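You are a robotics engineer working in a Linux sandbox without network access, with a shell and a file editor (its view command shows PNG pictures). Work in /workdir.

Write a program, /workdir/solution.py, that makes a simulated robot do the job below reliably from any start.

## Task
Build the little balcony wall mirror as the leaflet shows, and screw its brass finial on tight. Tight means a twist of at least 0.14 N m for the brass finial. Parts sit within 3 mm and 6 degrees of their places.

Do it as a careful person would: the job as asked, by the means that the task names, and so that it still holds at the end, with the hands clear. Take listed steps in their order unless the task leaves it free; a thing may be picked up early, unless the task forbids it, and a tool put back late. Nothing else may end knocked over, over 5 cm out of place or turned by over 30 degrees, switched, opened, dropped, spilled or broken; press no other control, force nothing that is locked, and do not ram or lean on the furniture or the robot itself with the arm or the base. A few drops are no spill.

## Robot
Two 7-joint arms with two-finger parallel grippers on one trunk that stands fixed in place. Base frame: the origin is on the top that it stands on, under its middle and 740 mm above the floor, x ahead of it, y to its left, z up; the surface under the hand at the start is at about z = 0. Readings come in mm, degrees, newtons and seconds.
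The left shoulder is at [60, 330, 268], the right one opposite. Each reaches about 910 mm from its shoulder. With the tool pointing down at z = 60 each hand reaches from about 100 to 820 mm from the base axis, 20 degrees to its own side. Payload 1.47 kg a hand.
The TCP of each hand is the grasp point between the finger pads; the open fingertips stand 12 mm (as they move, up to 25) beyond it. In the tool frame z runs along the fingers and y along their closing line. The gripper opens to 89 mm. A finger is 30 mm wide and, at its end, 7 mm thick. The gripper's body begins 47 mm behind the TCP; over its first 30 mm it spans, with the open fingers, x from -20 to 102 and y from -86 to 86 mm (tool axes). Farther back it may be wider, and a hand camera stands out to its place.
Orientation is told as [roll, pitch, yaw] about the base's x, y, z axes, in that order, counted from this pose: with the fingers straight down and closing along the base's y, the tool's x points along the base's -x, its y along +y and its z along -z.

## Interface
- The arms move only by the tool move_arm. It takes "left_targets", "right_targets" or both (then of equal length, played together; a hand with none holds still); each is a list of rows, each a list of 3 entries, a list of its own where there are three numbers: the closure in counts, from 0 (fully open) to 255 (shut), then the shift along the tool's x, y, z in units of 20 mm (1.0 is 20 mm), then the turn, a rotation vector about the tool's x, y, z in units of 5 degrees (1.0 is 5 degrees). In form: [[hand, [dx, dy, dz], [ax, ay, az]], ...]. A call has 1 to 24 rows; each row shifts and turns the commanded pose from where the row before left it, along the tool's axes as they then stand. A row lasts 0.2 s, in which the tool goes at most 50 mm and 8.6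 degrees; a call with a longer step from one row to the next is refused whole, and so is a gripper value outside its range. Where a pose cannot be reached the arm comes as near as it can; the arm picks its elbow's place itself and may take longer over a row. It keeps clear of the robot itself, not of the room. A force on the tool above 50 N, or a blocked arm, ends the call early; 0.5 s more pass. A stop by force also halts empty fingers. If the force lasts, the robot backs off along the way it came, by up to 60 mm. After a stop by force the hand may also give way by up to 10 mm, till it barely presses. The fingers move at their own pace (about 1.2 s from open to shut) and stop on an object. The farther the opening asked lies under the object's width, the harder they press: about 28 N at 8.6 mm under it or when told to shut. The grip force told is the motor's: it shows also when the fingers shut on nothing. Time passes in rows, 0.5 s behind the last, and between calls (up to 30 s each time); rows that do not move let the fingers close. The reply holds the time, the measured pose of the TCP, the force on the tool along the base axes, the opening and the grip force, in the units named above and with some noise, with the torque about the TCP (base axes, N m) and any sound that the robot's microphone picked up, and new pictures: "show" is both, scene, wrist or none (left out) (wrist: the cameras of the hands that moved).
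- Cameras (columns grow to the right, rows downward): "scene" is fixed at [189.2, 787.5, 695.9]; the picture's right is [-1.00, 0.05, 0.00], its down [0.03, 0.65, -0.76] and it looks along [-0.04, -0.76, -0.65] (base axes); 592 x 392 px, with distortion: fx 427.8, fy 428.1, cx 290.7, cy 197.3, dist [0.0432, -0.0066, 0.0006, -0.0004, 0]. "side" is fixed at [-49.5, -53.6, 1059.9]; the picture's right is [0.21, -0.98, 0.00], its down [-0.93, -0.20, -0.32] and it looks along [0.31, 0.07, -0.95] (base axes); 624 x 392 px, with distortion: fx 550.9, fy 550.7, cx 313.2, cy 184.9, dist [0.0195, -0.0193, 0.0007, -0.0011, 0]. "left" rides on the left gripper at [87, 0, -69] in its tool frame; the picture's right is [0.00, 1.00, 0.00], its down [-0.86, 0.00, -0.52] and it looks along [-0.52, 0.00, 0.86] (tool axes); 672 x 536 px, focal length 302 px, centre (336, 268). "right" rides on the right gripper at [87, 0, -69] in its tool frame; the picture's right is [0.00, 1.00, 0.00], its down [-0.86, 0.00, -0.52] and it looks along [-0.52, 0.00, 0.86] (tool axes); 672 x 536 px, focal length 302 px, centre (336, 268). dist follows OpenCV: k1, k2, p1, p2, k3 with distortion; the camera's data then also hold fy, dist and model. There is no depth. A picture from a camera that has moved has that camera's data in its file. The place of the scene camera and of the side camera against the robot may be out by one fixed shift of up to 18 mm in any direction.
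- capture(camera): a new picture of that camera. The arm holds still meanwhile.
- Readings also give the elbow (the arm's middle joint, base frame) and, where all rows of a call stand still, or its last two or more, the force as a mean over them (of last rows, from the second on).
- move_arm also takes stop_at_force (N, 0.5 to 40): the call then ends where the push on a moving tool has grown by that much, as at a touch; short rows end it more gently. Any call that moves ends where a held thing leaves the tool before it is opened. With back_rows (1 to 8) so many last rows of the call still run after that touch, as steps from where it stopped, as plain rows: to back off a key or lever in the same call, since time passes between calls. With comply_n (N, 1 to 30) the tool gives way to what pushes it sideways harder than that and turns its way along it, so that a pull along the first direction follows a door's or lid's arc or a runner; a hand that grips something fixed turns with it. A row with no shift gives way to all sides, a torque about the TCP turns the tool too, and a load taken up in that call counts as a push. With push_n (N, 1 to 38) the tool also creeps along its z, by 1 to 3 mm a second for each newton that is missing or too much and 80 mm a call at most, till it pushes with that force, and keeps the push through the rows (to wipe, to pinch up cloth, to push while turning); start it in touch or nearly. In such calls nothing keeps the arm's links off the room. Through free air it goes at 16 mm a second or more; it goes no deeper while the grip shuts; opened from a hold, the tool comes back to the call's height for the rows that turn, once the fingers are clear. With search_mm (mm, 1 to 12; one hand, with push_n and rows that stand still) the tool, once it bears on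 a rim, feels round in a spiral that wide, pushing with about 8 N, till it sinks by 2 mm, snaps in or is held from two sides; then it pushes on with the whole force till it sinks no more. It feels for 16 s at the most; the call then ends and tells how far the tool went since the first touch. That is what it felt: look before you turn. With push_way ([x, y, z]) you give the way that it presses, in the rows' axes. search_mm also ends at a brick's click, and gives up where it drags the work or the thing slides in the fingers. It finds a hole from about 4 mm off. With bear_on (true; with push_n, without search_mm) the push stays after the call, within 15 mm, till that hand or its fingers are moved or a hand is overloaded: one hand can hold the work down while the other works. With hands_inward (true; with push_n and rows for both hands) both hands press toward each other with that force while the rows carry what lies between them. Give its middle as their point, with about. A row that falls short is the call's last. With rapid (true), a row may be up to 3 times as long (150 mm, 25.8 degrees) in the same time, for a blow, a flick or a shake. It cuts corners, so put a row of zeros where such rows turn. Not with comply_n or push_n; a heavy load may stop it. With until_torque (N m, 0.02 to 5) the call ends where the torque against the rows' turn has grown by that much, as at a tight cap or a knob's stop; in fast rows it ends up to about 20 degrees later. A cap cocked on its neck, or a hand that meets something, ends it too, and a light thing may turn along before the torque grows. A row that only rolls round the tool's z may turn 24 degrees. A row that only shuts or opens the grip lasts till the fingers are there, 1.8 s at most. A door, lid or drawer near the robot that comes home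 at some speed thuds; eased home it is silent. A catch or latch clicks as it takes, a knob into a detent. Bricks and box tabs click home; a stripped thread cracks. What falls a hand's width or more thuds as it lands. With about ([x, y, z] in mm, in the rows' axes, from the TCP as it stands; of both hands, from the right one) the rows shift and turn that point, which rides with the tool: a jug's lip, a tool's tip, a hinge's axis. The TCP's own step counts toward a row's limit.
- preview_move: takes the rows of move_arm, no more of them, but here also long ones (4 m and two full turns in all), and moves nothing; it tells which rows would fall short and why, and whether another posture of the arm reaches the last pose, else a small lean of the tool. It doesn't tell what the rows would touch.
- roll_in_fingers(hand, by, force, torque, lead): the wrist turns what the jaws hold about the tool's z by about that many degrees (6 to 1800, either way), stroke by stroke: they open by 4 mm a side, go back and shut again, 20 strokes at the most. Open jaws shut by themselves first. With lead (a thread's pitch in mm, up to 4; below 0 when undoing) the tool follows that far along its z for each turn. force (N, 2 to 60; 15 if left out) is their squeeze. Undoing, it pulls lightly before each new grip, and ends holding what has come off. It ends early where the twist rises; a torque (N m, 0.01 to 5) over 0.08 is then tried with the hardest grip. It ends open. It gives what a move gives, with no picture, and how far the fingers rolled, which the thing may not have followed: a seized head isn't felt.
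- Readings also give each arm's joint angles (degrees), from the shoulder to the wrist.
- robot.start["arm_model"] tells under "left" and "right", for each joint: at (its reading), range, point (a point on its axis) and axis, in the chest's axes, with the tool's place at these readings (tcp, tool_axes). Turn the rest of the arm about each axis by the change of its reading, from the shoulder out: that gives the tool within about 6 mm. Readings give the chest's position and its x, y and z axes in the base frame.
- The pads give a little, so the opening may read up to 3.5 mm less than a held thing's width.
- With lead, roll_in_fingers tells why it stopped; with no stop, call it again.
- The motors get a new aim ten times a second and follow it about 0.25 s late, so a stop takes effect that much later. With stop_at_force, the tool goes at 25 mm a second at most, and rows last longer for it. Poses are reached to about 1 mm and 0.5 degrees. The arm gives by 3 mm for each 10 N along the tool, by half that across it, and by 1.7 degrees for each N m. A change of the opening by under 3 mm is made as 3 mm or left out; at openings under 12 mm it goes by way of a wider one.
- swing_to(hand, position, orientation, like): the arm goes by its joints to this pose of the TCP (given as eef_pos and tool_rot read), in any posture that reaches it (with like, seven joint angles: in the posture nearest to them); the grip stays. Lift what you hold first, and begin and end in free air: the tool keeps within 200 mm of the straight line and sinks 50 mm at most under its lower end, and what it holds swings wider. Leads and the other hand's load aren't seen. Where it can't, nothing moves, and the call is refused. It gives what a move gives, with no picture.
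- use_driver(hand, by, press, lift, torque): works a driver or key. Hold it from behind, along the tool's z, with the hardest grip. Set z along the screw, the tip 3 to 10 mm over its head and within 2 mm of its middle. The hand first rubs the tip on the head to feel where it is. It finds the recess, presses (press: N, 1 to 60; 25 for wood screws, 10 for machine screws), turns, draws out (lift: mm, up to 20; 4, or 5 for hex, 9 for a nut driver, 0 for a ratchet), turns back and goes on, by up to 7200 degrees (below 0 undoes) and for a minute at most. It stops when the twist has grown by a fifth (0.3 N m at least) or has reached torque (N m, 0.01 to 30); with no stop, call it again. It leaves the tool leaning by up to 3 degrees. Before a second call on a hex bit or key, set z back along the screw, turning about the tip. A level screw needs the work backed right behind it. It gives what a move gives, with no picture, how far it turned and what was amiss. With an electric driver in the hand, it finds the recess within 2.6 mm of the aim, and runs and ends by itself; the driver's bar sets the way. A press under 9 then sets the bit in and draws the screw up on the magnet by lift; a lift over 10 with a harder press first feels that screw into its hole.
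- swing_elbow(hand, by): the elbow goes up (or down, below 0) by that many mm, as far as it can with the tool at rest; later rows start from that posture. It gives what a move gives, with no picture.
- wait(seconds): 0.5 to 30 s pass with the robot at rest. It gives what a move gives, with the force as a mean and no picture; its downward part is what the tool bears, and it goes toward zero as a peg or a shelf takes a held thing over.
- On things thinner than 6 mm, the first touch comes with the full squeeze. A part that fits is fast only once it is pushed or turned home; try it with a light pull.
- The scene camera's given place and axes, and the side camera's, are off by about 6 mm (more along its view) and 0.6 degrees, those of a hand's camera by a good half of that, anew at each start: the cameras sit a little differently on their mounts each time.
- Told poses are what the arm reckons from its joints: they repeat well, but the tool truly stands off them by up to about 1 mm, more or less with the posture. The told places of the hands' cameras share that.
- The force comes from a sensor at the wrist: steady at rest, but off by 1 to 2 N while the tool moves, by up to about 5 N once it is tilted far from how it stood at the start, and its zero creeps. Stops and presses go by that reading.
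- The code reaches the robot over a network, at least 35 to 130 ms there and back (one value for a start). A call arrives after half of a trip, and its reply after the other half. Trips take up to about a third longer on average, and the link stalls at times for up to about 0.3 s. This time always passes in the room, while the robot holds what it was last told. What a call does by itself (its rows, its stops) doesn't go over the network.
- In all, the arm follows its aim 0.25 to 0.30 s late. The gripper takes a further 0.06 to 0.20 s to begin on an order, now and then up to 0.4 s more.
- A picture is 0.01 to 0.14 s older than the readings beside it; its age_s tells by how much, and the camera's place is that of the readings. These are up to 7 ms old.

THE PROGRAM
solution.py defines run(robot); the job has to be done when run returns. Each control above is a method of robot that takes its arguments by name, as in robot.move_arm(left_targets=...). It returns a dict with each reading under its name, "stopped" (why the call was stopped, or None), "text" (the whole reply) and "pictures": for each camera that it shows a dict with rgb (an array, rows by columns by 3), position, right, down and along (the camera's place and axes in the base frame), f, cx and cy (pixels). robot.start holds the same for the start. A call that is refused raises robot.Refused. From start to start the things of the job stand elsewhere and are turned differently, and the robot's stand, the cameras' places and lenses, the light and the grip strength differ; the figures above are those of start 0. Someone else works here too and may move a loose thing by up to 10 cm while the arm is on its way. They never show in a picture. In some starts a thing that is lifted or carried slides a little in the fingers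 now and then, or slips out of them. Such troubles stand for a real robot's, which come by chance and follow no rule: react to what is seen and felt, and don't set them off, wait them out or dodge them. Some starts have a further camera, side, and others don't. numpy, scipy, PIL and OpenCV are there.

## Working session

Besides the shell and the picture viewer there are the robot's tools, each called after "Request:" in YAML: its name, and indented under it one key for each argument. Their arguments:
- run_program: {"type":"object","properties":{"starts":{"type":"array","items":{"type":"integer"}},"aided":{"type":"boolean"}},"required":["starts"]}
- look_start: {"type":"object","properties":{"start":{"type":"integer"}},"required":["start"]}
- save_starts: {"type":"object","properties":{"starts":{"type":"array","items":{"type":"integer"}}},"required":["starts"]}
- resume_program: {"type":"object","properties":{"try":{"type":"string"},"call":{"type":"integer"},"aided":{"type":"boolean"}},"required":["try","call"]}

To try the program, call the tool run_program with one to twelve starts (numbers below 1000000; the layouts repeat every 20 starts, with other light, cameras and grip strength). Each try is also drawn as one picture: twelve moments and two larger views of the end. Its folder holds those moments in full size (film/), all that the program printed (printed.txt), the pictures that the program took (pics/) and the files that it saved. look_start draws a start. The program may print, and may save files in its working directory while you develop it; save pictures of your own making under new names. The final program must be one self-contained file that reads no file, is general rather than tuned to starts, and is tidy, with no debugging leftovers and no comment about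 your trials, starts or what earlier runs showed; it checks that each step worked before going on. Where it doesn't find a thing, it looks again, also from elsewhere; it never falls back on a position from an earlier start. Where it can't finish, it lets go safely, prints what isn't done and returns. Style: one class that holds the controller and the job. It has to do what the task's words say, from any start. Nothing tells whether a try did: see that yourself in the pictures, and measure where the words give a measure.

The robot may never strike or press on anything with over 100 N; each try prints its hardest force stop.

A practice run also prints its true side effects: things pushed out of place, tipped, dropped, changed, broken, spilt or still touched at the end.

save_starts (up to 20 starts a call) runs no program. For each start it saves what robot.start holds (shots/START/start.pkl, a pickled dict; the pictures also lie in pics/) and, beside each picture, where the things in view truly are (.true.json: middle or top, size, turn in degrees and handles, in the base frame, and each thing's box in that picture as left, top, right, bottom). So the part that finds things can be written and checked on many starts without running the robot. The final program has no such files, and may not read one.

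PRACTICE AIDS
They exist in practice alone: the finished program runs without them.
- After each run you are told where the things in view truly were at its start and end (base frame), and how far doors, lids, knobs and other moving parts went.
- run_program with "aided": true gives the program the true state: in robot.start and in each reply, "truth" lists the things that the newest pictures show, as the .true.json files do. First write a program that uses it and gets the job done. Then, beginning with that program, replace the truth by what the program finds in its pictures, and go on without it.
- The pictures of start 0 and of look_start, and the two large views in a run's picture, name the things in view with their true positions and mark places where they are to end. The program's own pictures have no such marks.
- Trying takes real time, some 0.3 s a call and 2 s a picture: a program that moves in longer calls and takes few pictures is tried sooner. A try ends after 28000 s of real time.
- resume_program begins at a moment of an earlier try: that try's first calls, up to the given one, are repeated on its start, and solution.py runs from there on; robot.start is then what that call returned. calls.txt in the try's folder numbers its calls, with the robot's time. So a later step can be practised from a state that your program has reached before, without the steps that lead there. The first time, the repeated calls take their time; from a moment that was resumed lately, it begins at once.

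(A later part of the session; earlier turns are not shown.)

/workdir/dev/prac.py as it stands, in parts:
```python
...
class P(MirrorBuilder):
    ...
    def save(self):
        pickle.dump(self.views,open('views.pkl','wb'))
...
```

```bash
cd /workdir; cat mont.py; python - <<'E'
from PIL import Image
n=['126','134','143','146','150','153']
ims=[Image.open(f'runs/052_start122/pics/{k}_left.png').convert('RGB') for k in n]
W,H=ims[0].size
M=Image.new('RGB',(W*3,H*2))
for i,im in enumerate(ims): M.paste(im,((i%3)*W,(i//3)*H))
M.save('/tmp/m122.png')
E
```

```text
import pickle,cv2,numpy as np,sys
def mont(starts,cam,out,cols=3):
    ims=[]
    for s in starts:
        d=pickle.load(open(f'shots/{s}/start.pkl','rb'))
        im=np.zeros((400,640,3),np.uint8) if cam in('scene','side') else np.zeros((536,672,3),np.uint8)
        a=d['pictures'][cam]['rgb'][:im.shape[0],:im.shape[1],::-1]
        im[:a.shape[0],:a.shape[1]]=a
        cv2.putText(im,str(s),(5,25),0,0.9,(0,0,255),2)
        ims.append(im)
    while len(ims)%cols: ims.append(np.zeros_like(ims[0]))
    cv2.imwrite(out,np.vstack([np.hstack(ims[i:i+cols]) for i in range(0,len(ims),cols)]))
mont(range(0,9),'scene','pics/m_scene0.png')
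mont(range(9,20),'scene','pics/m_scene1.png')
```

View /tmp/m122.png

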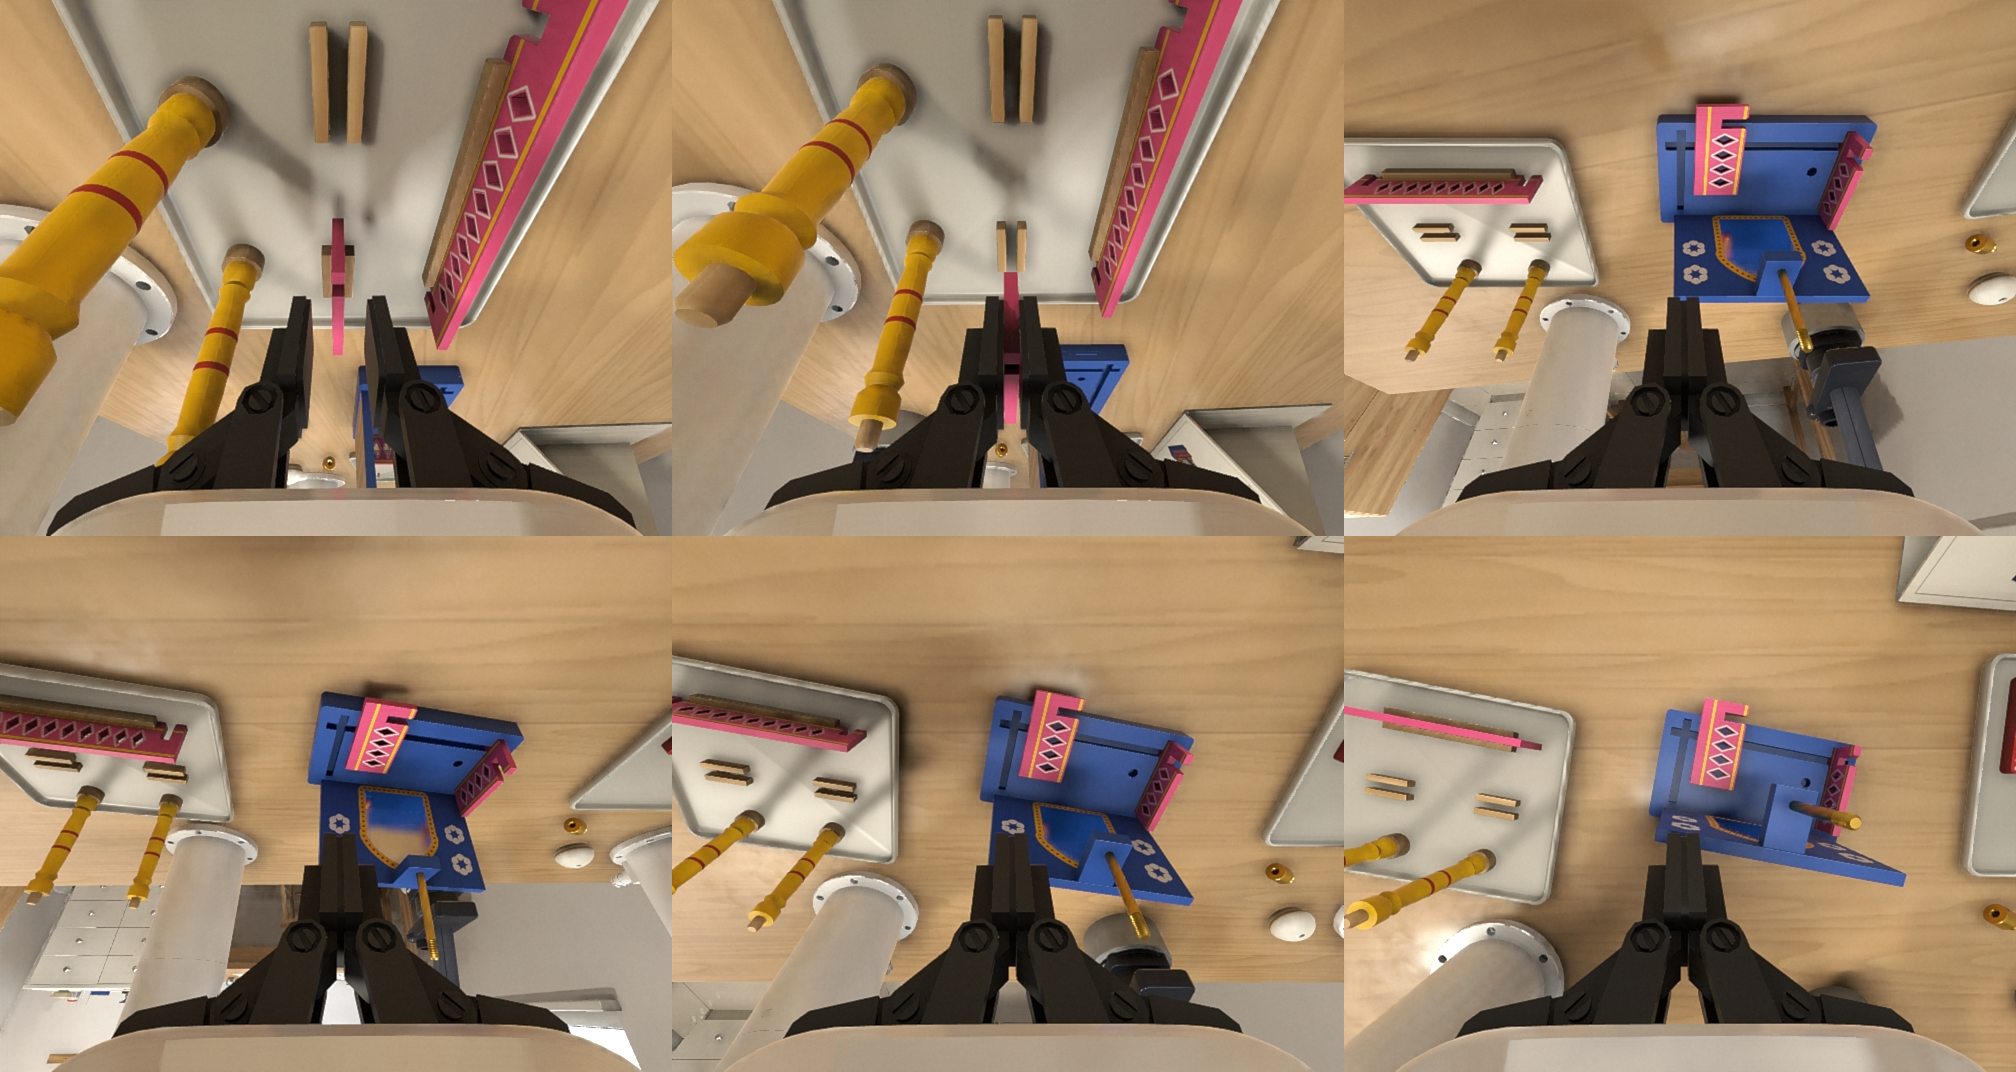

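```bash
cd /workdir; cat src/30_vision* src/35_arms*
```

```text
# ---------------------------------------------------------------- pictures

def ramp(value, low, high):
    return np.clip((value - low) / (high - low), 0, 1)


def hues(rgb):
    """Red over green, green over blue, and brightness, as logarithms."""
    logs = np.log(np.maximum(rgb, 0) + 6)
    return logs[..., 0] - logs[..., 1], logs[..., 1] - logs[..., 2], logs[..., 1]


def colour_gains(rgb):
    """Gains that take the colour cast out of a picture which shows mostly the wooden top."""
    warm, deep, light = hues(cv2.blur(rgb, (5, 5))[:480:4, ::4].astype(float))
    wood = (light > 4.1) & (np.abs(warm - 0.3) < 0.25) & (np.abs(deep - 0.38) < 0.33)
    if wood.mean() < 0.1:
        return np.ones(3)
    wood &= warm + deep > np.median((warm + deep)[wood])
    return np.exp([0.17 - np.median(warm[wood]), 0, np.median(deep[wood]) - 0.25])


def likeness(rgb):
    """How much each pixel is like each of the colours, from 0 to 1, along a new last axis."""
    warm, deep, light = hues(rgb)
    return np.stack([
        ramp(-warm - deep, 0.25, 0.55),
        ramp(warm, 0.27, 0.47) * ramp(-deep, -0.05, 0.1),
        ramp(warm, 0.5, 0.75) * ramp(0.3 - np.abs(deep - 0.15), -0.1, 0.05),
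        ramp(deep, 0.55, 0.85) * ramp(-warm, -0.75, -0.55),
        ramp(deep, 0.4, 0.62) * ramp(-warm, -0.9, -0.7),
        ramp(-np.abs(warm + deep), -0.29, -0.17) * ramp(light, 3.8, 4.2),
    ], -1)


def project(view, points):
    local = carry(inverse(view.camera), points)
    return local[:, :2] / np.maximum(local[:, 2:], 1.0) * view.focal + view.centre


def ground(view, pixel, height):
    """The point at that height which the pixel shows."""
    ray = (pixel - view.centre) / view.focal @ view.camera[:3, :2].T + view.camera[:3, 2]
    return view.camera[:3, 3] + ray * (height - view.camera[2, 3]) / np.minimum(ray[..., 2:], -0.05)


def contour(model, eye):
    """The edge points that face the eye, their outward normals across the line of sight, colours, kinds."""
    points, along, normals = model.edges[:, 0:3], model.edges[:, 3:6], model.edges[:, 6:9]
    sight = eye - points
    sight /= norm(sight, axis=1, keepdims=True)
    across = np.cross(along, sight)
    least = np.where(model.edges[:, 10] == PAINTED, 0.75, 0.1)
    facing = ((normals * sight).sum(1) > least) & (norm(across, axis=1) > 0.2)
    rows = [np.c_[points, across, model.edges[:, 9:]][facing]]
    radius, height, radial, axial, colour = model.flanks.T
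    cosine = (radius - axial * (eye[2] - height) / radial) / max(norm(eye[:2]), 1e-6)
    for side in (-1, 1):
        angle = np.arctan2(eye[1], eye[0]) + side * np.arccos(np.clip(cosine, -1, 1))
        out = np.c_[np.cos(angle), np.sin(angle)]
        rows.append(np.c_[out * radius[:, None], height, out * radial[:, None], axial, colour,
                          np.full_like(colour, PLAIN)][np.abs(cosine) < 1])
    rows = np.vstack(rows)
    return rows[~hidden(eye, rows[:, :3], model.solids, -0.3)]


def in_sight(view, points, blockers, margin):
    free = np.ones(len(points), bool)
    for place, solids in blockers:
        back = inverse(place)
        free &= ~hidden(carry(back, view.camera[:3, 3]), carry(back, points), solids, margin)
    return free


def visible_contour(view, model, pose, blockers):
    """The contour in the base frame, without what lies outside the picture or behind the blockers."""
    members, parts = [(pose, model)] + [(pose @ seat, rider) for seat, rider in model.riders], []
    for place, member in members:
        rows = contour(member, carry(inverse(place), view.camera[:3, 3]))
        rows[:, :3], rows[:, 3:6] = carry(place, rows[:, :3]), rows[:, 3:6] @ place[:3, :3].T
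        others = [(other, body.solids) for other, body in members if other is not place]
        parts.append(rows[in_sight(view, rows[:, :3], others, 0.3)])
    rows = np.vstack(parts)
    pixels = project(view, rows[:, :3])
    keep = ((pixels > 3) & (pixels < np.array(view.image.shape[1::-1]) - (4, 38))).all(1)
    keep &= in_sight(view, rows[:, :3], blockers, 1.0)
    return rows[keep], keep.mean() if len(keep) else 0.0


def find_edges(view, pixels, normals, colours, kinds, reach):
    """Along each normal: the offset, in its lengths, of the likeliest edge, and how clear it is (0 to 1)."""
    width = int(np.clip(round(reach * 0.8), 5, 8))
    steps = np.arange(-2 * reach - width - 1, 2 * reach + width + 1.1) / 2
    lines = 0
    for aside in (-0.8, 0.8):
        spots = (pixels[:, None] + steps[None, :, None] * normals[:, None]
                 + aside * (normals[:, ::-1] * (-1, 1))[:, None]).astype(np.float32)
        lines = lines + cv2.remap(view.image, spots[..., 0], spots[..., 1], cv2.INTER_CUBIC,
                                  borderMode=cv2.BORDER_REPLICATE) / 2
    every = np.arange(len(pixels))
    inner = np.arange(width + 1, len(steps) - width - 1)
    slope = np.pad(norm(lines[:, 2:] - lines[:, :-2], axis=2), ((0, 0), (1, 1)))

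    def sides(values):
        return (sum(values[:, inner - k] for k in range(2, width + 1)) / (width - 1),
                sum(values[:, inner + k] for k in range(2, width + 1)) / (width - 1))

    own, beyond = sides(likeness(lines)[every, :, colours.astype(int)])
    light, light_beyond = sides(lines.mean(2) + 15)
    sharp = ramp(slope[:, inner] / (light + light_beyond), 0.01, 0.06)
    score = np.where(kinds[:, None] == HOLLOW, ramp(1 - light_beyond / light, 0.02, 0.3) * (0.3 + 0.7 * own),
                     np.maximum(own - beyond, 0.55 * own)) * sharp
    score *= (slope[:, inner] >= slope[:, inner - 1]) & (slope[:, inner] > slope[:, inner + 1])
    strength = slope[:, inner] / (slope[:, inner].max(1, keepdims=True) + 1e-6)
    best = (score * (0.1 + 0.9 * strength) * np.exp(-0.5 * (steps[inner] / (0.8 * reach)) ** 2)).argmax(1)
    before, peak, after = (slope[every, inner[best] + k] for k in (-1, 0, 1))
    fine = np.clip(0.25 * (before - after) / np.minimum(before - 2 * peak + after, -1e-6), -0.25, 0.25)
    return steps[inner[best]] + fine, score[every, best]


def fit(view, model, guess, pivot, spread, blockers=(), reaches=(8, 5, 3, 2, 2)):
    """Draws the model onto the picture's edges.

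    The pose may differ from the guess by about the spread: three shifts and three turns, in the pivot's frame.
    Blur and glare swell or shrink a whole outline a little, which is fitted along.
    The result tells the pose, the share of its contour in sight, the share and number of points that match,
    and how well each point at an end does.
    """
    change, local, firmness = np.zeros(7), inverse(pivot) @ guess, 1 / np.square((*spread, 0.3))
    to_camera = inverse(view.camera) @ pivot
    result = nothing = Record(pose=guess, seen=0.0, match=0.0, hits=0.0, ends=np.zeros(0), change=change)
    for reach in reaches:
        pose = pivot @ twist(change) @ local
        rows, seen = visible_contour(view, model, pose, blockers)
        if len(rows) < 12:
            return nothing
        pixels = project(view, rows[:, :3])
        normals = (rows[:, 3:6] @ view.camera[:3, :3])[:, :2]
        normals /= norm(normals, axis=1, keepdims=True)
        stride = np.maximum(1, view.focal / 1.7 / carry(inverse(view.camera), rows[:, :3])[:, 2])
        offsets, scores = find_edges(view, pixels, normals * stride[:, None], rows[:, 6], rows[:, 7], reach)
        planes = np.c_[normals, -(((pixels - view.centre) * normals).sum(1) + offsets * stride) / view.focal]
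        fixed = carry(local @ inverse(pose), rows[:, :3])
        for _ in range(4):
            points = carry(twist(change), fixed)
            in_camera = carry(to_camera, points)
            scale = view.focal / in_camera[:, 2] / stride
            misses = (planes * in_camera).sum(1) * scale + change[6] / stride
            pushes = planes @ to_camera[:3, :3] * scale[:, None]
            slopes = np.c_[pushes, np.radians(np.cross(points - change[:3], pushes)), 1 / stride]
            weights = ramp(scores, 0.1, 0.5) / (1 + (misses / (0.2 * reach)) ** 2) / (0.3 * reach) ** 2
            change = change - np.linalg.solve(slopes.T @ (slopes * weights[:, None]) + np.diag(firmness),
                                              slopes.T @ (weights * misses) + firmness * change)
        good = ramp(scores, 0.1, 0.3) * ramp(-np.abs(misses), -1.2, -0.6)
        pose = pivot @ twist(change) @ local
        spin = untwist(inverse(guess) @ pose)[5] if model.period == 0 else 0
        result = Record(pose=pose @ frame(yaw=-spin), seen=seen, match=good.mean(), hits=good.sum(),
                        ends=good[rows[:, 7] == END], change=change)
    return result


def silhouette(view, obstacles):
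    """Which pixels the solids cover."""
    mask = np.zeros(view.image.shape[:2], np.uint8)
    for pose, solids in obstacles:
        for box in solids:
            points = carry(pose, surface([box], max(box.high - box.low) / 4))
            points = points[carry(inverse(view.camera), points)[:, 2] > 25]
            if len(points):
                cv2.fillConvexPoly(mask, cv2.convexHull(project(view, points).round().astype(np.int32)), 1)
    return cv2.dilate(mask, np.ones((5, 5))) > 0


def evidence_of(view, kind, model, covered):
    """For each pixel, from -1 to 1, how much it speaks for the kind; 0 where that cannot be told."""
    colours = likeness(view.image)
    share = colours[..., [model.colour] + [rider.colour for _, rider in model.riders if rider.colour != WHITE]].max(2)
    if kind == "dome":
        light = hues(view.image)[2]
        share = share * ramp(light - cv2.GaussianBlur(light, (0, 0), 18), -0.2, 0.2)
    elif model.colour == WHITE:
        share = colours.max(2)
        covered = covered | ~in_workspace(ground(view, np.indices(share.shape[::-1]).T, 0))
    elif kind in ("sill", "canopy"):
        width = int(70 * view.focal / max(view.camera[2, 3], 150)) | 1
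        share = cv2.morphologyEx(cv2.medianBlur(np.float32(share), 5), cv2.MORPH_CLOSE, np.ones((width, width)))
    evidence = np.where(covered, 0, 2 * share - 1).astype(np.float32)
    evidence[-36:] = 0
    return evidence


def best_cover(view, model, rests, evidence, seed, slack):
    """Lays the model's outline over the evidence near the seed; gives the best contrast (up to 1) and pose."""
    outlines = []
    for rest in rests:
        middle = carry(rest, model.middle)
        corners = project(view, carry(shifted(rest, ground(view, seed, middle[2]) - middle), model.hull))
        outlines.append(cv2.convexHull((corners - seed).astype(np.float32))[:, 0])
    span = min(max(np.abs(corners).max() for corners in outlines), 500)
    zoom = min(1.0, 36 / span)
    half, play = int(span * zoom) + 6, int(slack * span * zoom) + 2
    warp = np.c_[np.eye(2) * zoom, half + play - seed * zoom]
    patch = cv2.warpAffine(cv2.blur(evidence, (int(1 / zoom) | 1,) * 2), warp, (2 * (half + play) + 1,) * 2)
    best = (-1.0, None, None)
    for rest, corners in zip(rests, outlines):
        stencil = np.zeros((2 * half + 1,) * 2, np.uint8)
        cv2.fillConvexPoly(stencil, ((corners * zoom + half) * 16).round().astype(np.int32), 1, cv2.LINE_8, 4)
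        ring = cv2.dilate(stencil, np.ones((7, 7))) - stencil
        weights = np.float32(stencil / max(stencil.sum(), 1) - ring / max(ring.sum(), 1)) / 2
        _, score, _, place = cv2.minMaxLoc(cv2.matchTemplate(patch, weights, cv2.TM_CCORR))
        if score > best[0]:
            best = (score, rest, seed + (np.array(place) - play) / zoom)
    score, rest, pixel = best
    middle = carry(rest, model.middle)
    return score, shifted(rest, ground(view, pixel, middle[2]) - middle), pixel


def sightings(view, kind, model, postures, covered, blockers):
    """The places where the picture seems to show a thing of this kind, the likeliest first."""
    evidence = evidence_of(view, kind, model, covered)
    size = np.sort(np.ptp(model.hull, axis=0))[1:] * view.focal / max(view.camera[2, 3], 100)
    width = int(size[0] * 0.6) | 1
    density = cv2.blur(np.maximum(evidence, 0), (width, width))
    density *= in_workspace(ground(view, np.indices(density.shape[::-1]).T, carry(postures[0], model.middle)[2]))
    found = []
    for _ in range(8):
        _, peak, _, seed = cv2.minMaxLoc(density)
        if peak < 0.1:
            break
        cv2.circle(density, seed, int(size[0] * 0.7), 0, -1)
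        seed = np.array(seed, float)
        for posture in postures:
            turns = [0] if model.period == 0 and tilt_of(posture) < 1 else HEADINGS.get(kind, range(0, 360, 10))
            score, pose, pixel = best_cover(view, model, [frame(yaw=a) @ posture for a in turns], evidence, seed, 0.8)
            for turns in (range(-15, 16, 3), range(-3, 4)) if score > 0.2 else ():
                score, pose, pixel = best_cover(view, model, [frame(yaw=a) @ pose for a in turns], evidence, pixel, 0.2)
            if score < 0.3 or not in_workspace(pose[:3, 3]):
                continue
            taken = cv2.convexHull(project(view, carry(pose, model.hull)).astype(np.int32))
            cv2.polylines(cv2.fillConvexPoly(density, taken, 0), [taken], True, 0, width)
            middle = frame(carry(pose, model.middle))
            for half_turn in (0, 180) if model.period and kind not in TRAYS + ("leaflet",) else (0,):
                guess = middle @ frame(yaw=half_turn) @ inverse(middle) @ pose
                result = fit(view, model, guess, middle, (8, 8, 3, 1, 1, 5), blockers, (6, 4, 3, 2, 2))
                result.score = score
                found.append(result)
    return sorted(found, key=lambda result: -result.score - result.match)


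def in_workspace(points):
    return (points[..., 0] > -40) & (points[..., 0] < 660) & (np.abs(points[..., 1]) < 720)


def table_end(view):
    """How far to the right the picture shows the wooden top without a break; the wall stands behind that."""
    rows = np.arange(-600, -800, -10)
    points = np.array([(x, y, 0) for y in rows for x in range(160, 441, 20)], float)
    pixels = project(view, points).astype(int)
    inside = pixels.clip(0, np.array(view.image.shape[1::-1]) - (1, 37))
    warm, deep, _ = hues(cv2.blur(view.image, (3, 3))[inside[:, 1], inside[:, 0]])
    wood = (inside == pixels).all(1) & (np.abs(warm + deep - 0.43) < 0.13)
    return rows[0] - 10 * int(np.cumprod(wood.reshape(len(rows), -1).sum(1) > 3).sum())


def detail(view, kind, pose):
    """How many pixels across the thing shows."""
    size = np.ptp(SHAPES[kind].hull, axis=0).prod() ** (1 / 3)
    return size * view.focal / norm(carry(pose, SHAPES[kind].middle) - view.camera[:3, 3])


def overlap(one, other):
    """Whether two resting things claim the same ground."""
    prints = []
    for thing in (one, other):
        corners = carry(thing.pose, SHAPES[thing.kind].hull)[:, :2]
        corners = corners[:, None] + 4 * np.array([(1, 0), (0, 1), (-1, 0), (0, -1)])
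        prints.append(cv2.convexHull(np.float32(corners).reshape(-1, 2)))
    return cv2.intersectConvexConvex(*prints)[0] > 0.25 * min(map(cv2.contourArea, prints))


def distinct(things):
    """The things, less each that is just another fit of a more trusted one."""
    kept = []
    for thing in sorted(things, key=lambda thing: -thing.trust):
        twins = (other.pose @ turn for other in kept if other.kind == thing.kind for turn in likenesses(thing.kind))
        if all(max(np.divide(apart(thing.pose, twin), (4, 12))) > 1 for twin in twins):
            kept.append(thing)
    return kept


def best_company(candidates, wanted):
    """The set of things with the most merit that do not overlap and has no more of a kind than wanted."""
    options = []
    for kind, count in wanted.items():
        own = sorted((thing for thing in candidates if thing.kind == kind), key=lambda thing: -thing.merit)[:8]
        options.append([group for size in range(count + 1) for group in itertools.combinations(own, size)])
    companies = sorted((sum(groups, ()) for groups in itertools.product(*options)),
                       key=lambda company: -sum(thing.merit + 0.01 for thing in company))
    return next(company for company in companies
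                if not any(overlap(*pair) for pair in itertools.combinations(company, 2)))


# ---------------------------------------------------------------- arms

SIDES = {"left": 1, "right": -1}
OTHER = {"left": "right", "right": "left"}


def arm_chain(start, hand):
    """The arm's joints and tool at the start, in the base frame."""
    model, chest = start["arm_model"][hand], pose_of(start["chest position"], start["chest axes"])
    tool = pose_of(model["tcp"], model["tool_axes"])
    axes = np.array(model["axis"]) @ chest[:3, :3].T
    return Record(at=np.array(model["at"]), limits=np.array(model["range"]), points=carry(chest, model["point"]),
                  axes=axes / norm(axes, axis=1, keepdims=True), tool=chest @ tool, side=SIDES[hand])


def arm_at(arm, angles):
    """The tool's pose, and each joint's point and axis."""
    turn, shift, points, axes = np.eye(3), np.zeros(3), [], []
    for point, axis, angle in zip(arm.points, arm.axes, np.radians(angles - arm.at)):
        points.append(turn @ point + shift)
        axes.append(turn @ axis)
        turn = turn @ cv2.Rodrigues(axis * angle)[0]
        shift = points[-1] - turn @ point
    pose = np.eye(4)
    pose[:3, :3], pose[:3, 3] = turn, shift
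    return pose @ arm.tool, np.array(points), np.array(axes)


def joints_for(arm, pose, near=None):
    """Joint angles that reach the pose well inside their ranges, or None: elbow up, unless near others."""
    if near is not None:
        return solve_joints(arm, pose, near, 0)
    way = bearing(carry(pose, (0, 0, -200)) - arm.points[0])
    roll = 180 - arm.side * (way - bearing(pose[:3, 1]) + 90)
    for swing in (0, -1, 1):
        seed = [-arm.side * way + 45 * swing, -17, -30 * swing, 120, 50 * swing, 75, wrapped(roll - 60 * swing)]
        angles = solve_joints(arm, pose, seed, 20)
        if angles is not None and arm_at(arm, angles)[1][3, 2] > 330:
            return angles
    return None


def descent(arm, pose, height):
    """The joint angles at the pose after coming down to it from that height, or None."""
    angles = joints_for(arm, shifted(pose, UP * height))
    for share in (0.5, 0.0):
        angles = None if angles is None else joints_for(arm, shifted(pose, UP * height * share), angles)
    return angles


def roll_left(arm, pose):
    """How far the last joint alone can turn the tool on clockwise from this pose."""
    angles, way = joints_for(arm, pose), np.sign(arm.axes[6] @ arm.tool[:3, 2])
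    return 0.0 if angles is None else ((arm.limits[6] - angles[6]) * way).max()


def solve_joints(arm, pose, seed, relaxing):
    """For the first so many steps the spare freedom straightens the arm and draws it from its limits."""
    low, high = (arm.limits + (5, -5)).T
    angles = np.array(seed, float)
    for step in range(40):
        tool, points, axes = arm_at(arm, angles)
        miss = np.r_[(pose[:3, 3] - tool[:3, 3]) / 300, cv2.Rodrigues(pose[:3, :3] @ tool[:3, :3].T)[0].ravel()]
        if step >= relaxing and norm(miss) < 1e-3:
            return angles
        slopes = np.vstack([np.cross(axes, tool[:3, 3] - points).T / 300, axes.T])
        ease = (np.clip(angles, low + 15, high - 15) - angles - angles * (0, 0, 0.1, 0, 0.1, 0, 0)) * (step < relaxing)
        free = np.ones(7)
        for _ in range(2):
            solver = (slopes * free).T @ inverse(slopes * free @ slopes.T + 1e-3 * np.eye(6))
            change = np.degrees(solver @ miss) + ease * free - solver @ slopes @ (ease * free)
            free = 1.0 * ((angles > low) | (change > 0)) * ((angles < high) | (change < 0))
            if free.all():
                break
        angles = np.clip(angles + change * 25 / max(25, np.abs(change).max()), low, high)
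    return None


def limbs(arm, angles):
    """Upper arm and forearm as obstacles."""
    points = arm_at(arm, angles)[1]
    obstacles = []
    for a, b in (points[[1, 3]], points[[3, 5]]):
        slope = np.degrees(np.arccos((b - a)[2] / norm(b - a)))
        obstacles.append((frame(a, 0, slope, bearing(b - a)), [rod(65, (-50, norm(b - a) + 50))]))
    return obstacles


@functools.lru_cache(maxsize=None)
def hand_cloud(gap):
    """Points all over the hand, each with the room that it wants: fingers may pass closer than the rest."""
    near, rest = gripper_solids(gap)
    fingers, body = surface(near[1:], 5.0), surface(near[:1] + rest, 12.0)
    return np.vstack([fingers, body]), np.r_[np.zeros(len(fingers)), np.full(len(body), 3.0)]


def clearance(points, margins, obstacles, enough=40.0):
    """The least room between the points, less their margins, and the obstacles: pairs of pose and solids."""
    least, widest, columns = enough, np.max(margins), np.ascontiguousarray(points.T)
    for pose, solids in obstacles:
        local = (pose[:3, :3].T @ (columns - pose[:3, 3:])).T
        low, high = local.min(0), local.max(0)
        for box in solids:
            if np.maximum(box.low - high, low - box.high).max() < least + widest:
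                least = min(least, (distance(local, box) - margins).min())
    return least
```

```bash
cd /workdir; cat src/38_plan* src/40_core*
```

```text
# ---------------------------------------------------------------- grasps and steps

# A part may slide in the fingers, so this is the cost of each mm by which they take it less deep than they might.
SHALLOW = 3


def grasp(width, contact, heading, lean, bite, aside=0.0, cost=0.0, roll=0.0):
    """The tool's pose in a part's frame. The fingertips pass the contact point by the bite."""
    tool = frame(contact, roll, lean, heading) @ FINGERS_DOWN @ frame((-aside, 0, bite - fingertip(width)))
    return Record(tool=tool, width=width, cost=cost + abs(lean) / 15)


# The widths of a railing between the fingers.
BY_FACES, BY_EDGES = 6, 38


def railing_grasps(places, headings):
    """Best is as deep as the fingers' lower corner allows, which has to stay above the tray's ribs and the sill."""
    return [grasp(BY_FACES, (x, 0, 30), heading, lean, bite, cost=cost + abs(x) / 25)
            for x in places for heading in headings for lean in (0, -10, 10, -15, 15, -20, 20, -25, 25, -35, 35)
            for bite, cost in ((15.5 - abs(lean) / 8, 0), (9, 6))]


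def edge_grasps(places):
    """For a railing that lies flat: near one end, with the camera outward, so as to leave room for the other hand."""
    return [grasp(BY_EDGES, (end * x, 0, 19), 90 + 90 * end, 0, bite, cost=x / 5 - SHALLOW * bite, roll=roll)
            for x in places for end in (-1, 1) for roll in (-90, 90) for bite in (1.8, 1.0, 0.0)]


def round_grasps(width, height, bites, leans):
    """Leaning fingers take the part near their lower corner."""
    return [grasp(width, (0, 0, height), 0, lean, bite, -np.sign(lean) * aside, SHALLOW * (bites[0] - bite) + aside / 5)
            for lean in leans for bite in bites for aside in ((0, 5, 10) if lean else (0,))]


GRASPS = {
    "short railing": railing_grasps((0, -10, -16, -19, -22, -25), (0, 180)),
    "long railing": railing_grasps((0, -20, 20, -32, 32, -43, 43), (0,)),
    "pillar": [grasp(17, (0, 0, 104), 0, lean, 16 if abs(lean) < 30 else 7) for lean in range(-30, 91, 10)],
    "canopy": [grasp(54, (0, 0, 16), heading, 0, 4.5, cost=cost)
               for heading, cost in ((90, 0), (270, 1), (0, 3), (180, 3))],
    "dome": round_grasps(50, 8, (5, 3.5), range(-30, 41, 10)) + [grasp(50, (0, 0, 8), 0, 0, -2, cost=20)],
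    "finial": round_grasps(20, 7, (5,), (0,)),
}

# On its stud the finial is held higher, so that the fingertips do not rub on the dome.
FINIAL_GRIP = grasp(20, (0, 0, 7), 0, 0, 3)

# Grasps that serve only to bring a part to a better place. The finial is taken across at any angle, or by its ends.
SPARE_GRASPS = {
    **GRASPS,
    "short railing": GRASPS["short railing"] + railing_grasps((-31, 16, 31), (0, 180)) + edge_grasps((25, 31)),
    "long railing": GRASPS["long railing"] + railing_grasps((-72, 72), (0,)) + edge_grasps((30, 45, 70)),
    "finial": [grasp(20, (0, 0, 7), 0, lean, bite, aside, SHALLOW * (7.5 - bite))
               for lean in range(-135, 136, 15) for aside in (0, -10, 10) for bite in (7.5, 5.5, 3.5)]
    + [grasp(32, (0, 0, 16), 0, 0, bite, aside, 8 + SHALLOW * (7.5 - bite), roll)
       for aside in (0, -10, 10) for roll in (-90, 90) for bite in (7.5, 4.5)],
}

# The opening at which the fingers pass the finial however it lies.
AROUND_FINIAL = 50

# The angles by which a part may have swung between the pads.
SWINGS = range(-90, 91, 10)

# The most that the hand can lean near the table.
STEEPEST = 62

# Let go with less than this tilt, a part comes to stand on the table.
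STANDS = {"short railing": 45, "long railing": 30, "pillar": 2, "canopy": 3, "dome": 15, "finial": 31}

# What it costs to put a part down lying, and to let it topple.
LYING, TOPPLING = 10, 25

# The lead of the finial's thread, the twist in N m from which it counts as tight, and the longest turn in one grip.
PITCH, TIGHT, STROKE = 1.0, 0.14, 220

# In the leaflet's order: the part, its seat in the sill's frame, and how far above the seat it first meets it.
STEPS = [Record(kind=kind, seat=seat, entry=entry, hand=hand) for kind, seat, entry, hand in (
    ("short railing", frame((-66, -16, 11), yaw=90), 7, "left"),
    ("short railing", frame((66, -16, 11), yaw=90), 7, "left"),
    ("long railing", frame((0, -40, 11)), 38, "left"),
    ("pillar", frame((-46, -18, 9)), 9, "left"),
    ("pillar", frame((46, -18, 9)), 9, "left"),
    ("canopy", frame((0, 0, 118)), 58, "right"),
    ("dome", frame((0, 0, 140)), 36, "right"),
    ("finial", frame((0, 0, 167.3)), 8.3, "right"),
)]

# A railing enters corner first: its slope, and how far short of the slot's end that corner is aimed.
WEDGES = {"short railing": (3.5, 1.5), "long railing": (1.6, 0.7)}


def pinch(middle, floor, heading, lean):
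    """The tool's pose in which the lower corners of the leaning fingers, just off the floor, have the finial."""
    corner = np.r_[middle[:2], floor + 2] + carry(frame(yaw=heading), (np.sign(lean) * (50 - abs(lean)) / 3, 0, 0))
    return grasp(20, corner, heading, lean, 0, -np.sign(lean) * 15).tool


def is_tight(finial):
    """The twist reads too low at rest, so the turn made since it first read as tight counts toward the margin."""
    return finial.twist + finial.beyond / 1500 >= TIGHT + 0.07


def wedge(kind, hold):
    """The tool's move that tips a held part about the corner which is to enter first, and the way to that corner."""
    end = np.sign(inverse(hold)[0, 3]) if SHAPES[kind].period == 180 else -1
    corner = hold @ frame((end * SHAPES[kind].hull[:, 0].max(), 0, 0))
    return corner @ frame(pitch=end * WEDGES.get(kind, (0, 0))[0]) @ inverse(corner), end


def best_of(options, count=None):
    """The first so many options, sorted by cost."""
    return sorted(itertools.islice(options, count), key=lambda option: option.cost)


def cheapest_first(options, work_out, slack):
    """Yields what the options work out to, which costs more than they do, in order of cost give or take the slack."""
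    ready = []
    for option in best_of(options):
        while ready and ready[0].cost < option.cost + slack:
            yield ready.pop(0)
        ready = best_of(ready + work_out(option))
    yield from ready


# Where to try beside a rim, nearest first. The camera judges best across its view, so most hops go along it.
HOPS = sorted(((0.45 * i + 0.225 * (j % 2), 0.4 * j, 0) for i in range(-5, 6) for j in range(-3, 4)),
              key=lambda hop: np.hypot(hop[0], 1.6 * hop[1]))[1:50]

# Where the right hand looks from, as place, heading and lean; the left hand takes the mirror images.
LOOKOUTS = [((260, -220, 400), 0, 0), ((360, -200, 370), 180, 10), ((190, -230, 300), 135, 25),
            ((340, -450, 370), 180, 10), ((380, 0, 400), 180, 10), ((300, -400, 380), 90, 10),
            ((330, -100, 380), -90, 10), ((200, 0, 420), -30, 0), ((330, -400, 420), 0, 0)]


def lookout(hand, number):
    (x, y, z), heading, lean = LOOKOUTS[number]
    return tool_pose((x, -SIDES[hand] * y, z), -SIDES[hand] * heading, lean)


def viewpoint(target, reach, heading, lean):
    """The tool's pose that shows the target from that far, just in front of the fingers."""
    tool = tool_pose((0, 0, 0), heading, lean)
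    return shifted(tool, target - carry(tool, np.add((87, 0, -69), np.multiply(reach, (-0.39, 0, 0.92)))))


# ---------------------------------------------------------------- the job

TABLE, BACK_WALL = solid(1500, 1500, (-100, 0)), solid((690, 900), 1500, (0, 900))
UNSEEN = [solid((120, 700), 900, (0, 180)), solid((470, 700), 900, (0, 270))]
TRUNK = [rod(50, (0, 75)), solid((-68, 78), 33, (75, 120)), solid((-60, 25), 25, (0, 900))]
COLUMN = [rod(64, (0, 25)), rod(52, (0, 200)), rod(72, (200, 345))]

# Each hand keeps this far from the other arm's shoulder; its TCP and its load keep farther off by so much.
BERTH = [rod(122, (205, 330)), rod(100, (170, 365))]
TCP_BERTH, LOAD_BERTH = 52, 28

# Shares of a contour that match the picture: enough to confirm a thing that is known to be there,
# to believe in a thing, and to stop looking for a better one.
GLIMPSED, TRUSTED, SURE = 0.3, 0.5, 0.7
FOUND = 1.05

# From how many pixels across a picture may overrule an earlier one.
CLOSE = {"canopy": 65, "long railing": 32, "short railing": 25, "pillar": 32, "dome": 32, "finial": 25}


class MirrorBuilder:
    """Moves both arms, keeps track of the things on the table and builds the mirror."""

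    def __init__(self, robot):
        self.robot = robot
        self.readings = dict(robot.start)
        self.arms = {hand: arm_chain(robot.start, hand) for hand in SIDES}
        self.mounts = {hand: None for hand in SIDES}
        self.closures = {hand: 0 for hand in SIDES}
        self.casts = {hand: [] for hand in SIDES}
        self.out_of_reach = {hand: [] for hand in SIDES}
        self.aim = None
        self.table_end = int(min(-600, carry(self.tool("right"), hand_cloud(89)[0])[:, 1].min() - 30))
        self.things = []
        self.memory = []
        self.upset = {"finial"}
        self.steps_done = 0

    # ------------------------------------------------------------ readings and plain moves

    def call(self, control, **arguments):
        reply = getattr(self.robot, control)(**arguments)
        self.readings.update(reply)
        return reply

    def tool(self, hand):
        return frame(self.readings[hand + "_eef_pos"], *self.readings[hand + "_tool_rot"]) @ FINGERS_DOWN

    def angles(self, hand):
        return np.array(self.readings[hand + "_joint angles"], float)

    def gap(self, hand):
        return min(max(self.readings[hand + "_finger_gap"], 0.0), 89.0)

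    def row(self, hand, start, goal):
        step = untwist(inverse(start) @ goal)
        return [self.closures[hand], (step[:3] / 20).tolist(), (step[3:] / 5).tolist()]

    def rows(self, hand, goal, step, turn=8.0):
        start = self.tool(hand)
        length, angle = apart(start, goal)
        count = int(max(length / step, angle / turn) + 1)
        poses = [between(start, goal, i / count) for i in range(count + 1)]
        return [self.row(hand, a, b) for a, b in zip(poses, poses[1:])]

    def play(self, hand, rows, **options):
        """Tells whether all rows ran."""
        for first in range(0, len(rows), 24):
            reply = self.call("move_arm", **{hand + "_targets": rows[first:first + 24]}, **options)
            if "out of reach" in reply["text"]:
                raise self.dead_end(hand, "falls short")
            if reply["stopped"]:
                return False
        return True

    def move(self, hand, goal, step=25.0, **options):
        """Goes straight to the goal. After a push the arm's own aim may be off, so it gets a second go."""
        for _ in range(2):
            if self.play(hand, self.rows(hand, goal, step), **options) and apart(self.tool(hand), goal)[0] < 3:
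                return
            if self.readings["stopped"]:
                break
        raise self.dead_end(hand, "is stopped on its way")

    def dead_end(self, hand, what):
        """The setback of not getting there; the pose that the hand was bound for is not tried again."""
        self.out_of_reach[hand].append((self.aim, 8))
        return RuntimeError(f"the {hand} hand {what}")

    def barred(self, hand, tool):
        return any(max(apart(tool, pose)) < radius for pose, radius in self.out_of_reach[hand])

    def set_gap(self, hand, gap):
        self.closures[hand] = int(np.clip(round(255 * (1 - gap / 88.9)), 0, 255))
        self.play(hand, [[self.closures[hand], [0, 0, 0], [0, 0, 0]]])

    # ------------------------------------------------------------ room to move

    def load(self, hand):
        return next((thing for thing in self.things if thing.carrier == hand), None)

    def stand(self):
        return [(np.eye(4), TRUNK)] + [(frame(arm.points[0] * (1, 1, 0)), COLUMN) for arm in self.arms.values()]

    def robot_parts(self, hand):
        """The stand and the other arm."""
        other = OTHER[hand]
        gripper = self.tool(other), sum(gripper_solids(self.gap(other)), [])
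        return self.stand() + [gripper] + limbs(self.arms[other], self.angles(other))

    def solids_of(self, things):
        return [(self.place_of(thing), SHAPES[thing.kind].solids) for thing in things]

    def berth(self, hand):
        return [(frame(self.arms[OTHER[hand]].points[0] * (1, 1, 0)), BERTH)]

    def room(self, margin=0.0):
        """The table and the walls, and until the leaflet is found all the space that things may take up."""
        solids = [TABLE, BACK_WALL, solid(1500, (-1500, self.table_end), (0, 900))]
        return [(frame((-margin, margin, 0)), solids if self.loose("leaflet") else solids + UNSEEN)]

    def scenery(self, without=None):
        return self.solids_of(thing for thing in self.things if thing is not without and thing.carrier not in SIDES)

    def obstacles(self, hand, without=None):
        """What is in the hand's way once the other arm is parked."""
        return self.room(25) + self.scenery(without) + self.berth(hand) + self.stand()

    def arm_room(self, hand, angles):
        """How far forearm and wrist keep from the room and the things in it."""
        points = arm_at(self.arms[hand], angles)[1]
        return clearance(np.linspace(points[3], points[5], 12), 60.0, self.room() + self.scenery())

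    def place_of(self, thing):
        """A thing's pose is kept in the frame of its carrier: a hand, the sill or none."""
        if thing.carrier in SIDES:
            return self.tool(thing.carrier) @ thing.pose
        return self.sill.pose @ thing.pose if thing.carrier else thing.pose

    def loose(self, kind):
        return [thing for thing in self.things if thing.kind == kind and thing.carrier is None]

    @property
    def sill(self):
        return self.loose("sill")[0]

    def free(self, hand, tools, room, robot_room=3.0, walls=True):
        """Whether the hand and its load have that room from the scenery, and from the robot, at all these poses."""
        points, margins = hand_cloud(round(self.gap(hand)))
        load = self.load(hand)
        held = carry(load.pose, SHAPES[load.kind].points) if load else np.zeros((0, 3))
        body = np.vstack([points, held]), np.pad(margins, (0, len(held)))
        tips = np.vstack([(0, 0, 0), held]), np.r_[TCP_BERTH, np.full(len(held), LOAD_BERTH)]
        demands = ((*tips, self.berth(hand), robot_room), (*body, self.scenery() + walls * self.room(), room),
                   (*body, self.berth(hand) + self.robot_parts(hand), robot_room))
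        return all(clearance(carry(tool, cloud), extra, obstacles, least + 1) > least
                   for first in (2, 0, 1, 3) for tool in tools[first::4] for cloud, extra, obstacles, least in demands)

    def gate(self, hand, pose, angles, height, ahead):
        """The pose raised to that height and moved ahead (below 0: toward the shoulder), if the line to it is free."""
        arm = self.arms[hand]
        way = 0 if ahead > 0 else bearing(pose[:3, 3] - arm.points[0])
        gate = shifted(pose, carry(frame(yaw=way), (ahead, 0, max(0, height - pose[2, 3]))))
        joints = joints_for(arm, gate, angles)
        if joints is not None and joints_for(arm, pose, joints) is not None:
            if self.free(hand, line(pose, gate)[1:], 10 if ahead else -20, -3, walls=False):
                return Record(pose=gate, joints=joints)
        return None

    def route(self, hand, goal, lowest):
        """The lowest height at which the arm can swing over all that is in the way, and the swing's two ends."""
        start = self.tool(hand)
        leave = functools.lru_cache(None)(functools.partial(self.gate, hand, start, self.angles(hand)))
        arrive = functools.lru_cache(None)(functools.partial(self.gate, hand, goal, None))
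        allowed = functools.lru_cache(None)(lambda *way: self.follows(hand, line(start, leave(*way).pose)[::-2][::-1]))
        heights, aheads = range(max(lowest, int(min(start[2, 3], goal[2, 3]))), 600, 25), (0, 60, 130, -80, -180)
        ways = sorted(itertools.product(heights, aheads, aheads), key=lambda way: np.abs(way) @ (1, 3, 3))
        for height, out, back in ways:
            first, last = leave(height, out), arrive(height, back)
            if first and last:
                sweep = np.linspace(first.joints, last.joints, int(np.abs(last.joints - first.joints).max() / 4) + 8)
                if self.free(hand, [arm_at(self.arms[hand], angles)[0] for angles in sweep], 20):
                    rooms = [self.arm_room(hand, angles) for angles in sweep]
                    if min(rooms) > min(rooms[0], rooms[-1], 15) - 5 and allowed(height, out):
                        return height, first, last
        raise self.dead_end(hand, "finds no free way")

    def travel(self, hand, aim, offset=(0, 0, 0)):
        """Goes to the aim, or that far off it: straight if that is near; else rises, swings across and comes down."""
        self.aim, goal = aim, shifted(aim, offset)
        length, angle = apart(self.tool(hand), goal)
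        if length < 150 and angle < 35 and joints_for(self.arms[hand], goal, self.angles(hand)) is not None:
            if self.free(hand, line(self.tool(hand), goal), 10):
                return self.move(hand, goal)
        height = -50
        for _ in range(4):
            height, first, last = self.route(hand, goal, height + 50)
            if apart(self.tool(hand), first.pose)[0] > 2:
                self.move(hand, first.pose)
            if self.swing(hand, self.angles(hand), last.joints, last.pose):
                return self.move(hand, goal) if apart(last.pose, goal)[0] > 2 else None
        raise self.dead_end(hand, "is refused every way")

    def swing(self, hand, first, last, goal, splits=2):
        """Goes by the joints, and tells whether it got there.

        The robot would leave a wide arc for a way of its own, so that is gone in halves, as is a refused swing.
        """
        middle = (first + last) / 2
        start, *arc, end = (arm_at(self.arms[hand], angles)[0] for angles in np.linspace(first, last, 9))
        chord = np.linspace(start[:3, 3], end[:3, 3], 50)
        if all(norm(chord - pose[:3, 3], axis=1).min() < 120 and pose[2, 3] > chord[:, 2].min() - 30 for pose in arc):
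            turn = Rotation.from_matrix((goal @ FINGERS_DOWN)[:3, :3]).as_euler("xyz", degrees=True)
            try:
                if self.call("swing_to", hand=hand, position=goal[:3, 3].tolist(), orientation=turn.tolist(),
                             like=last.tolist())["stopped"]:
                    raise self.dead_end(hand, "is stopped on its way")
                return True
            except self.robot.Refused:
                splits -= 1
        return (splits >= 0 and self.swing(hand, first, middle, arc[3], splits)
                and self.swing(hand, middle, last, goal, splits))

    def park(self, hand):
        goal = tool_pose((400, max(SIDES[hand] * 560, self.table_end + 140), 480), 180)
        if apart(self.tool(hand), goal)[0] > 10:
            self.travel(hand, goal)
```

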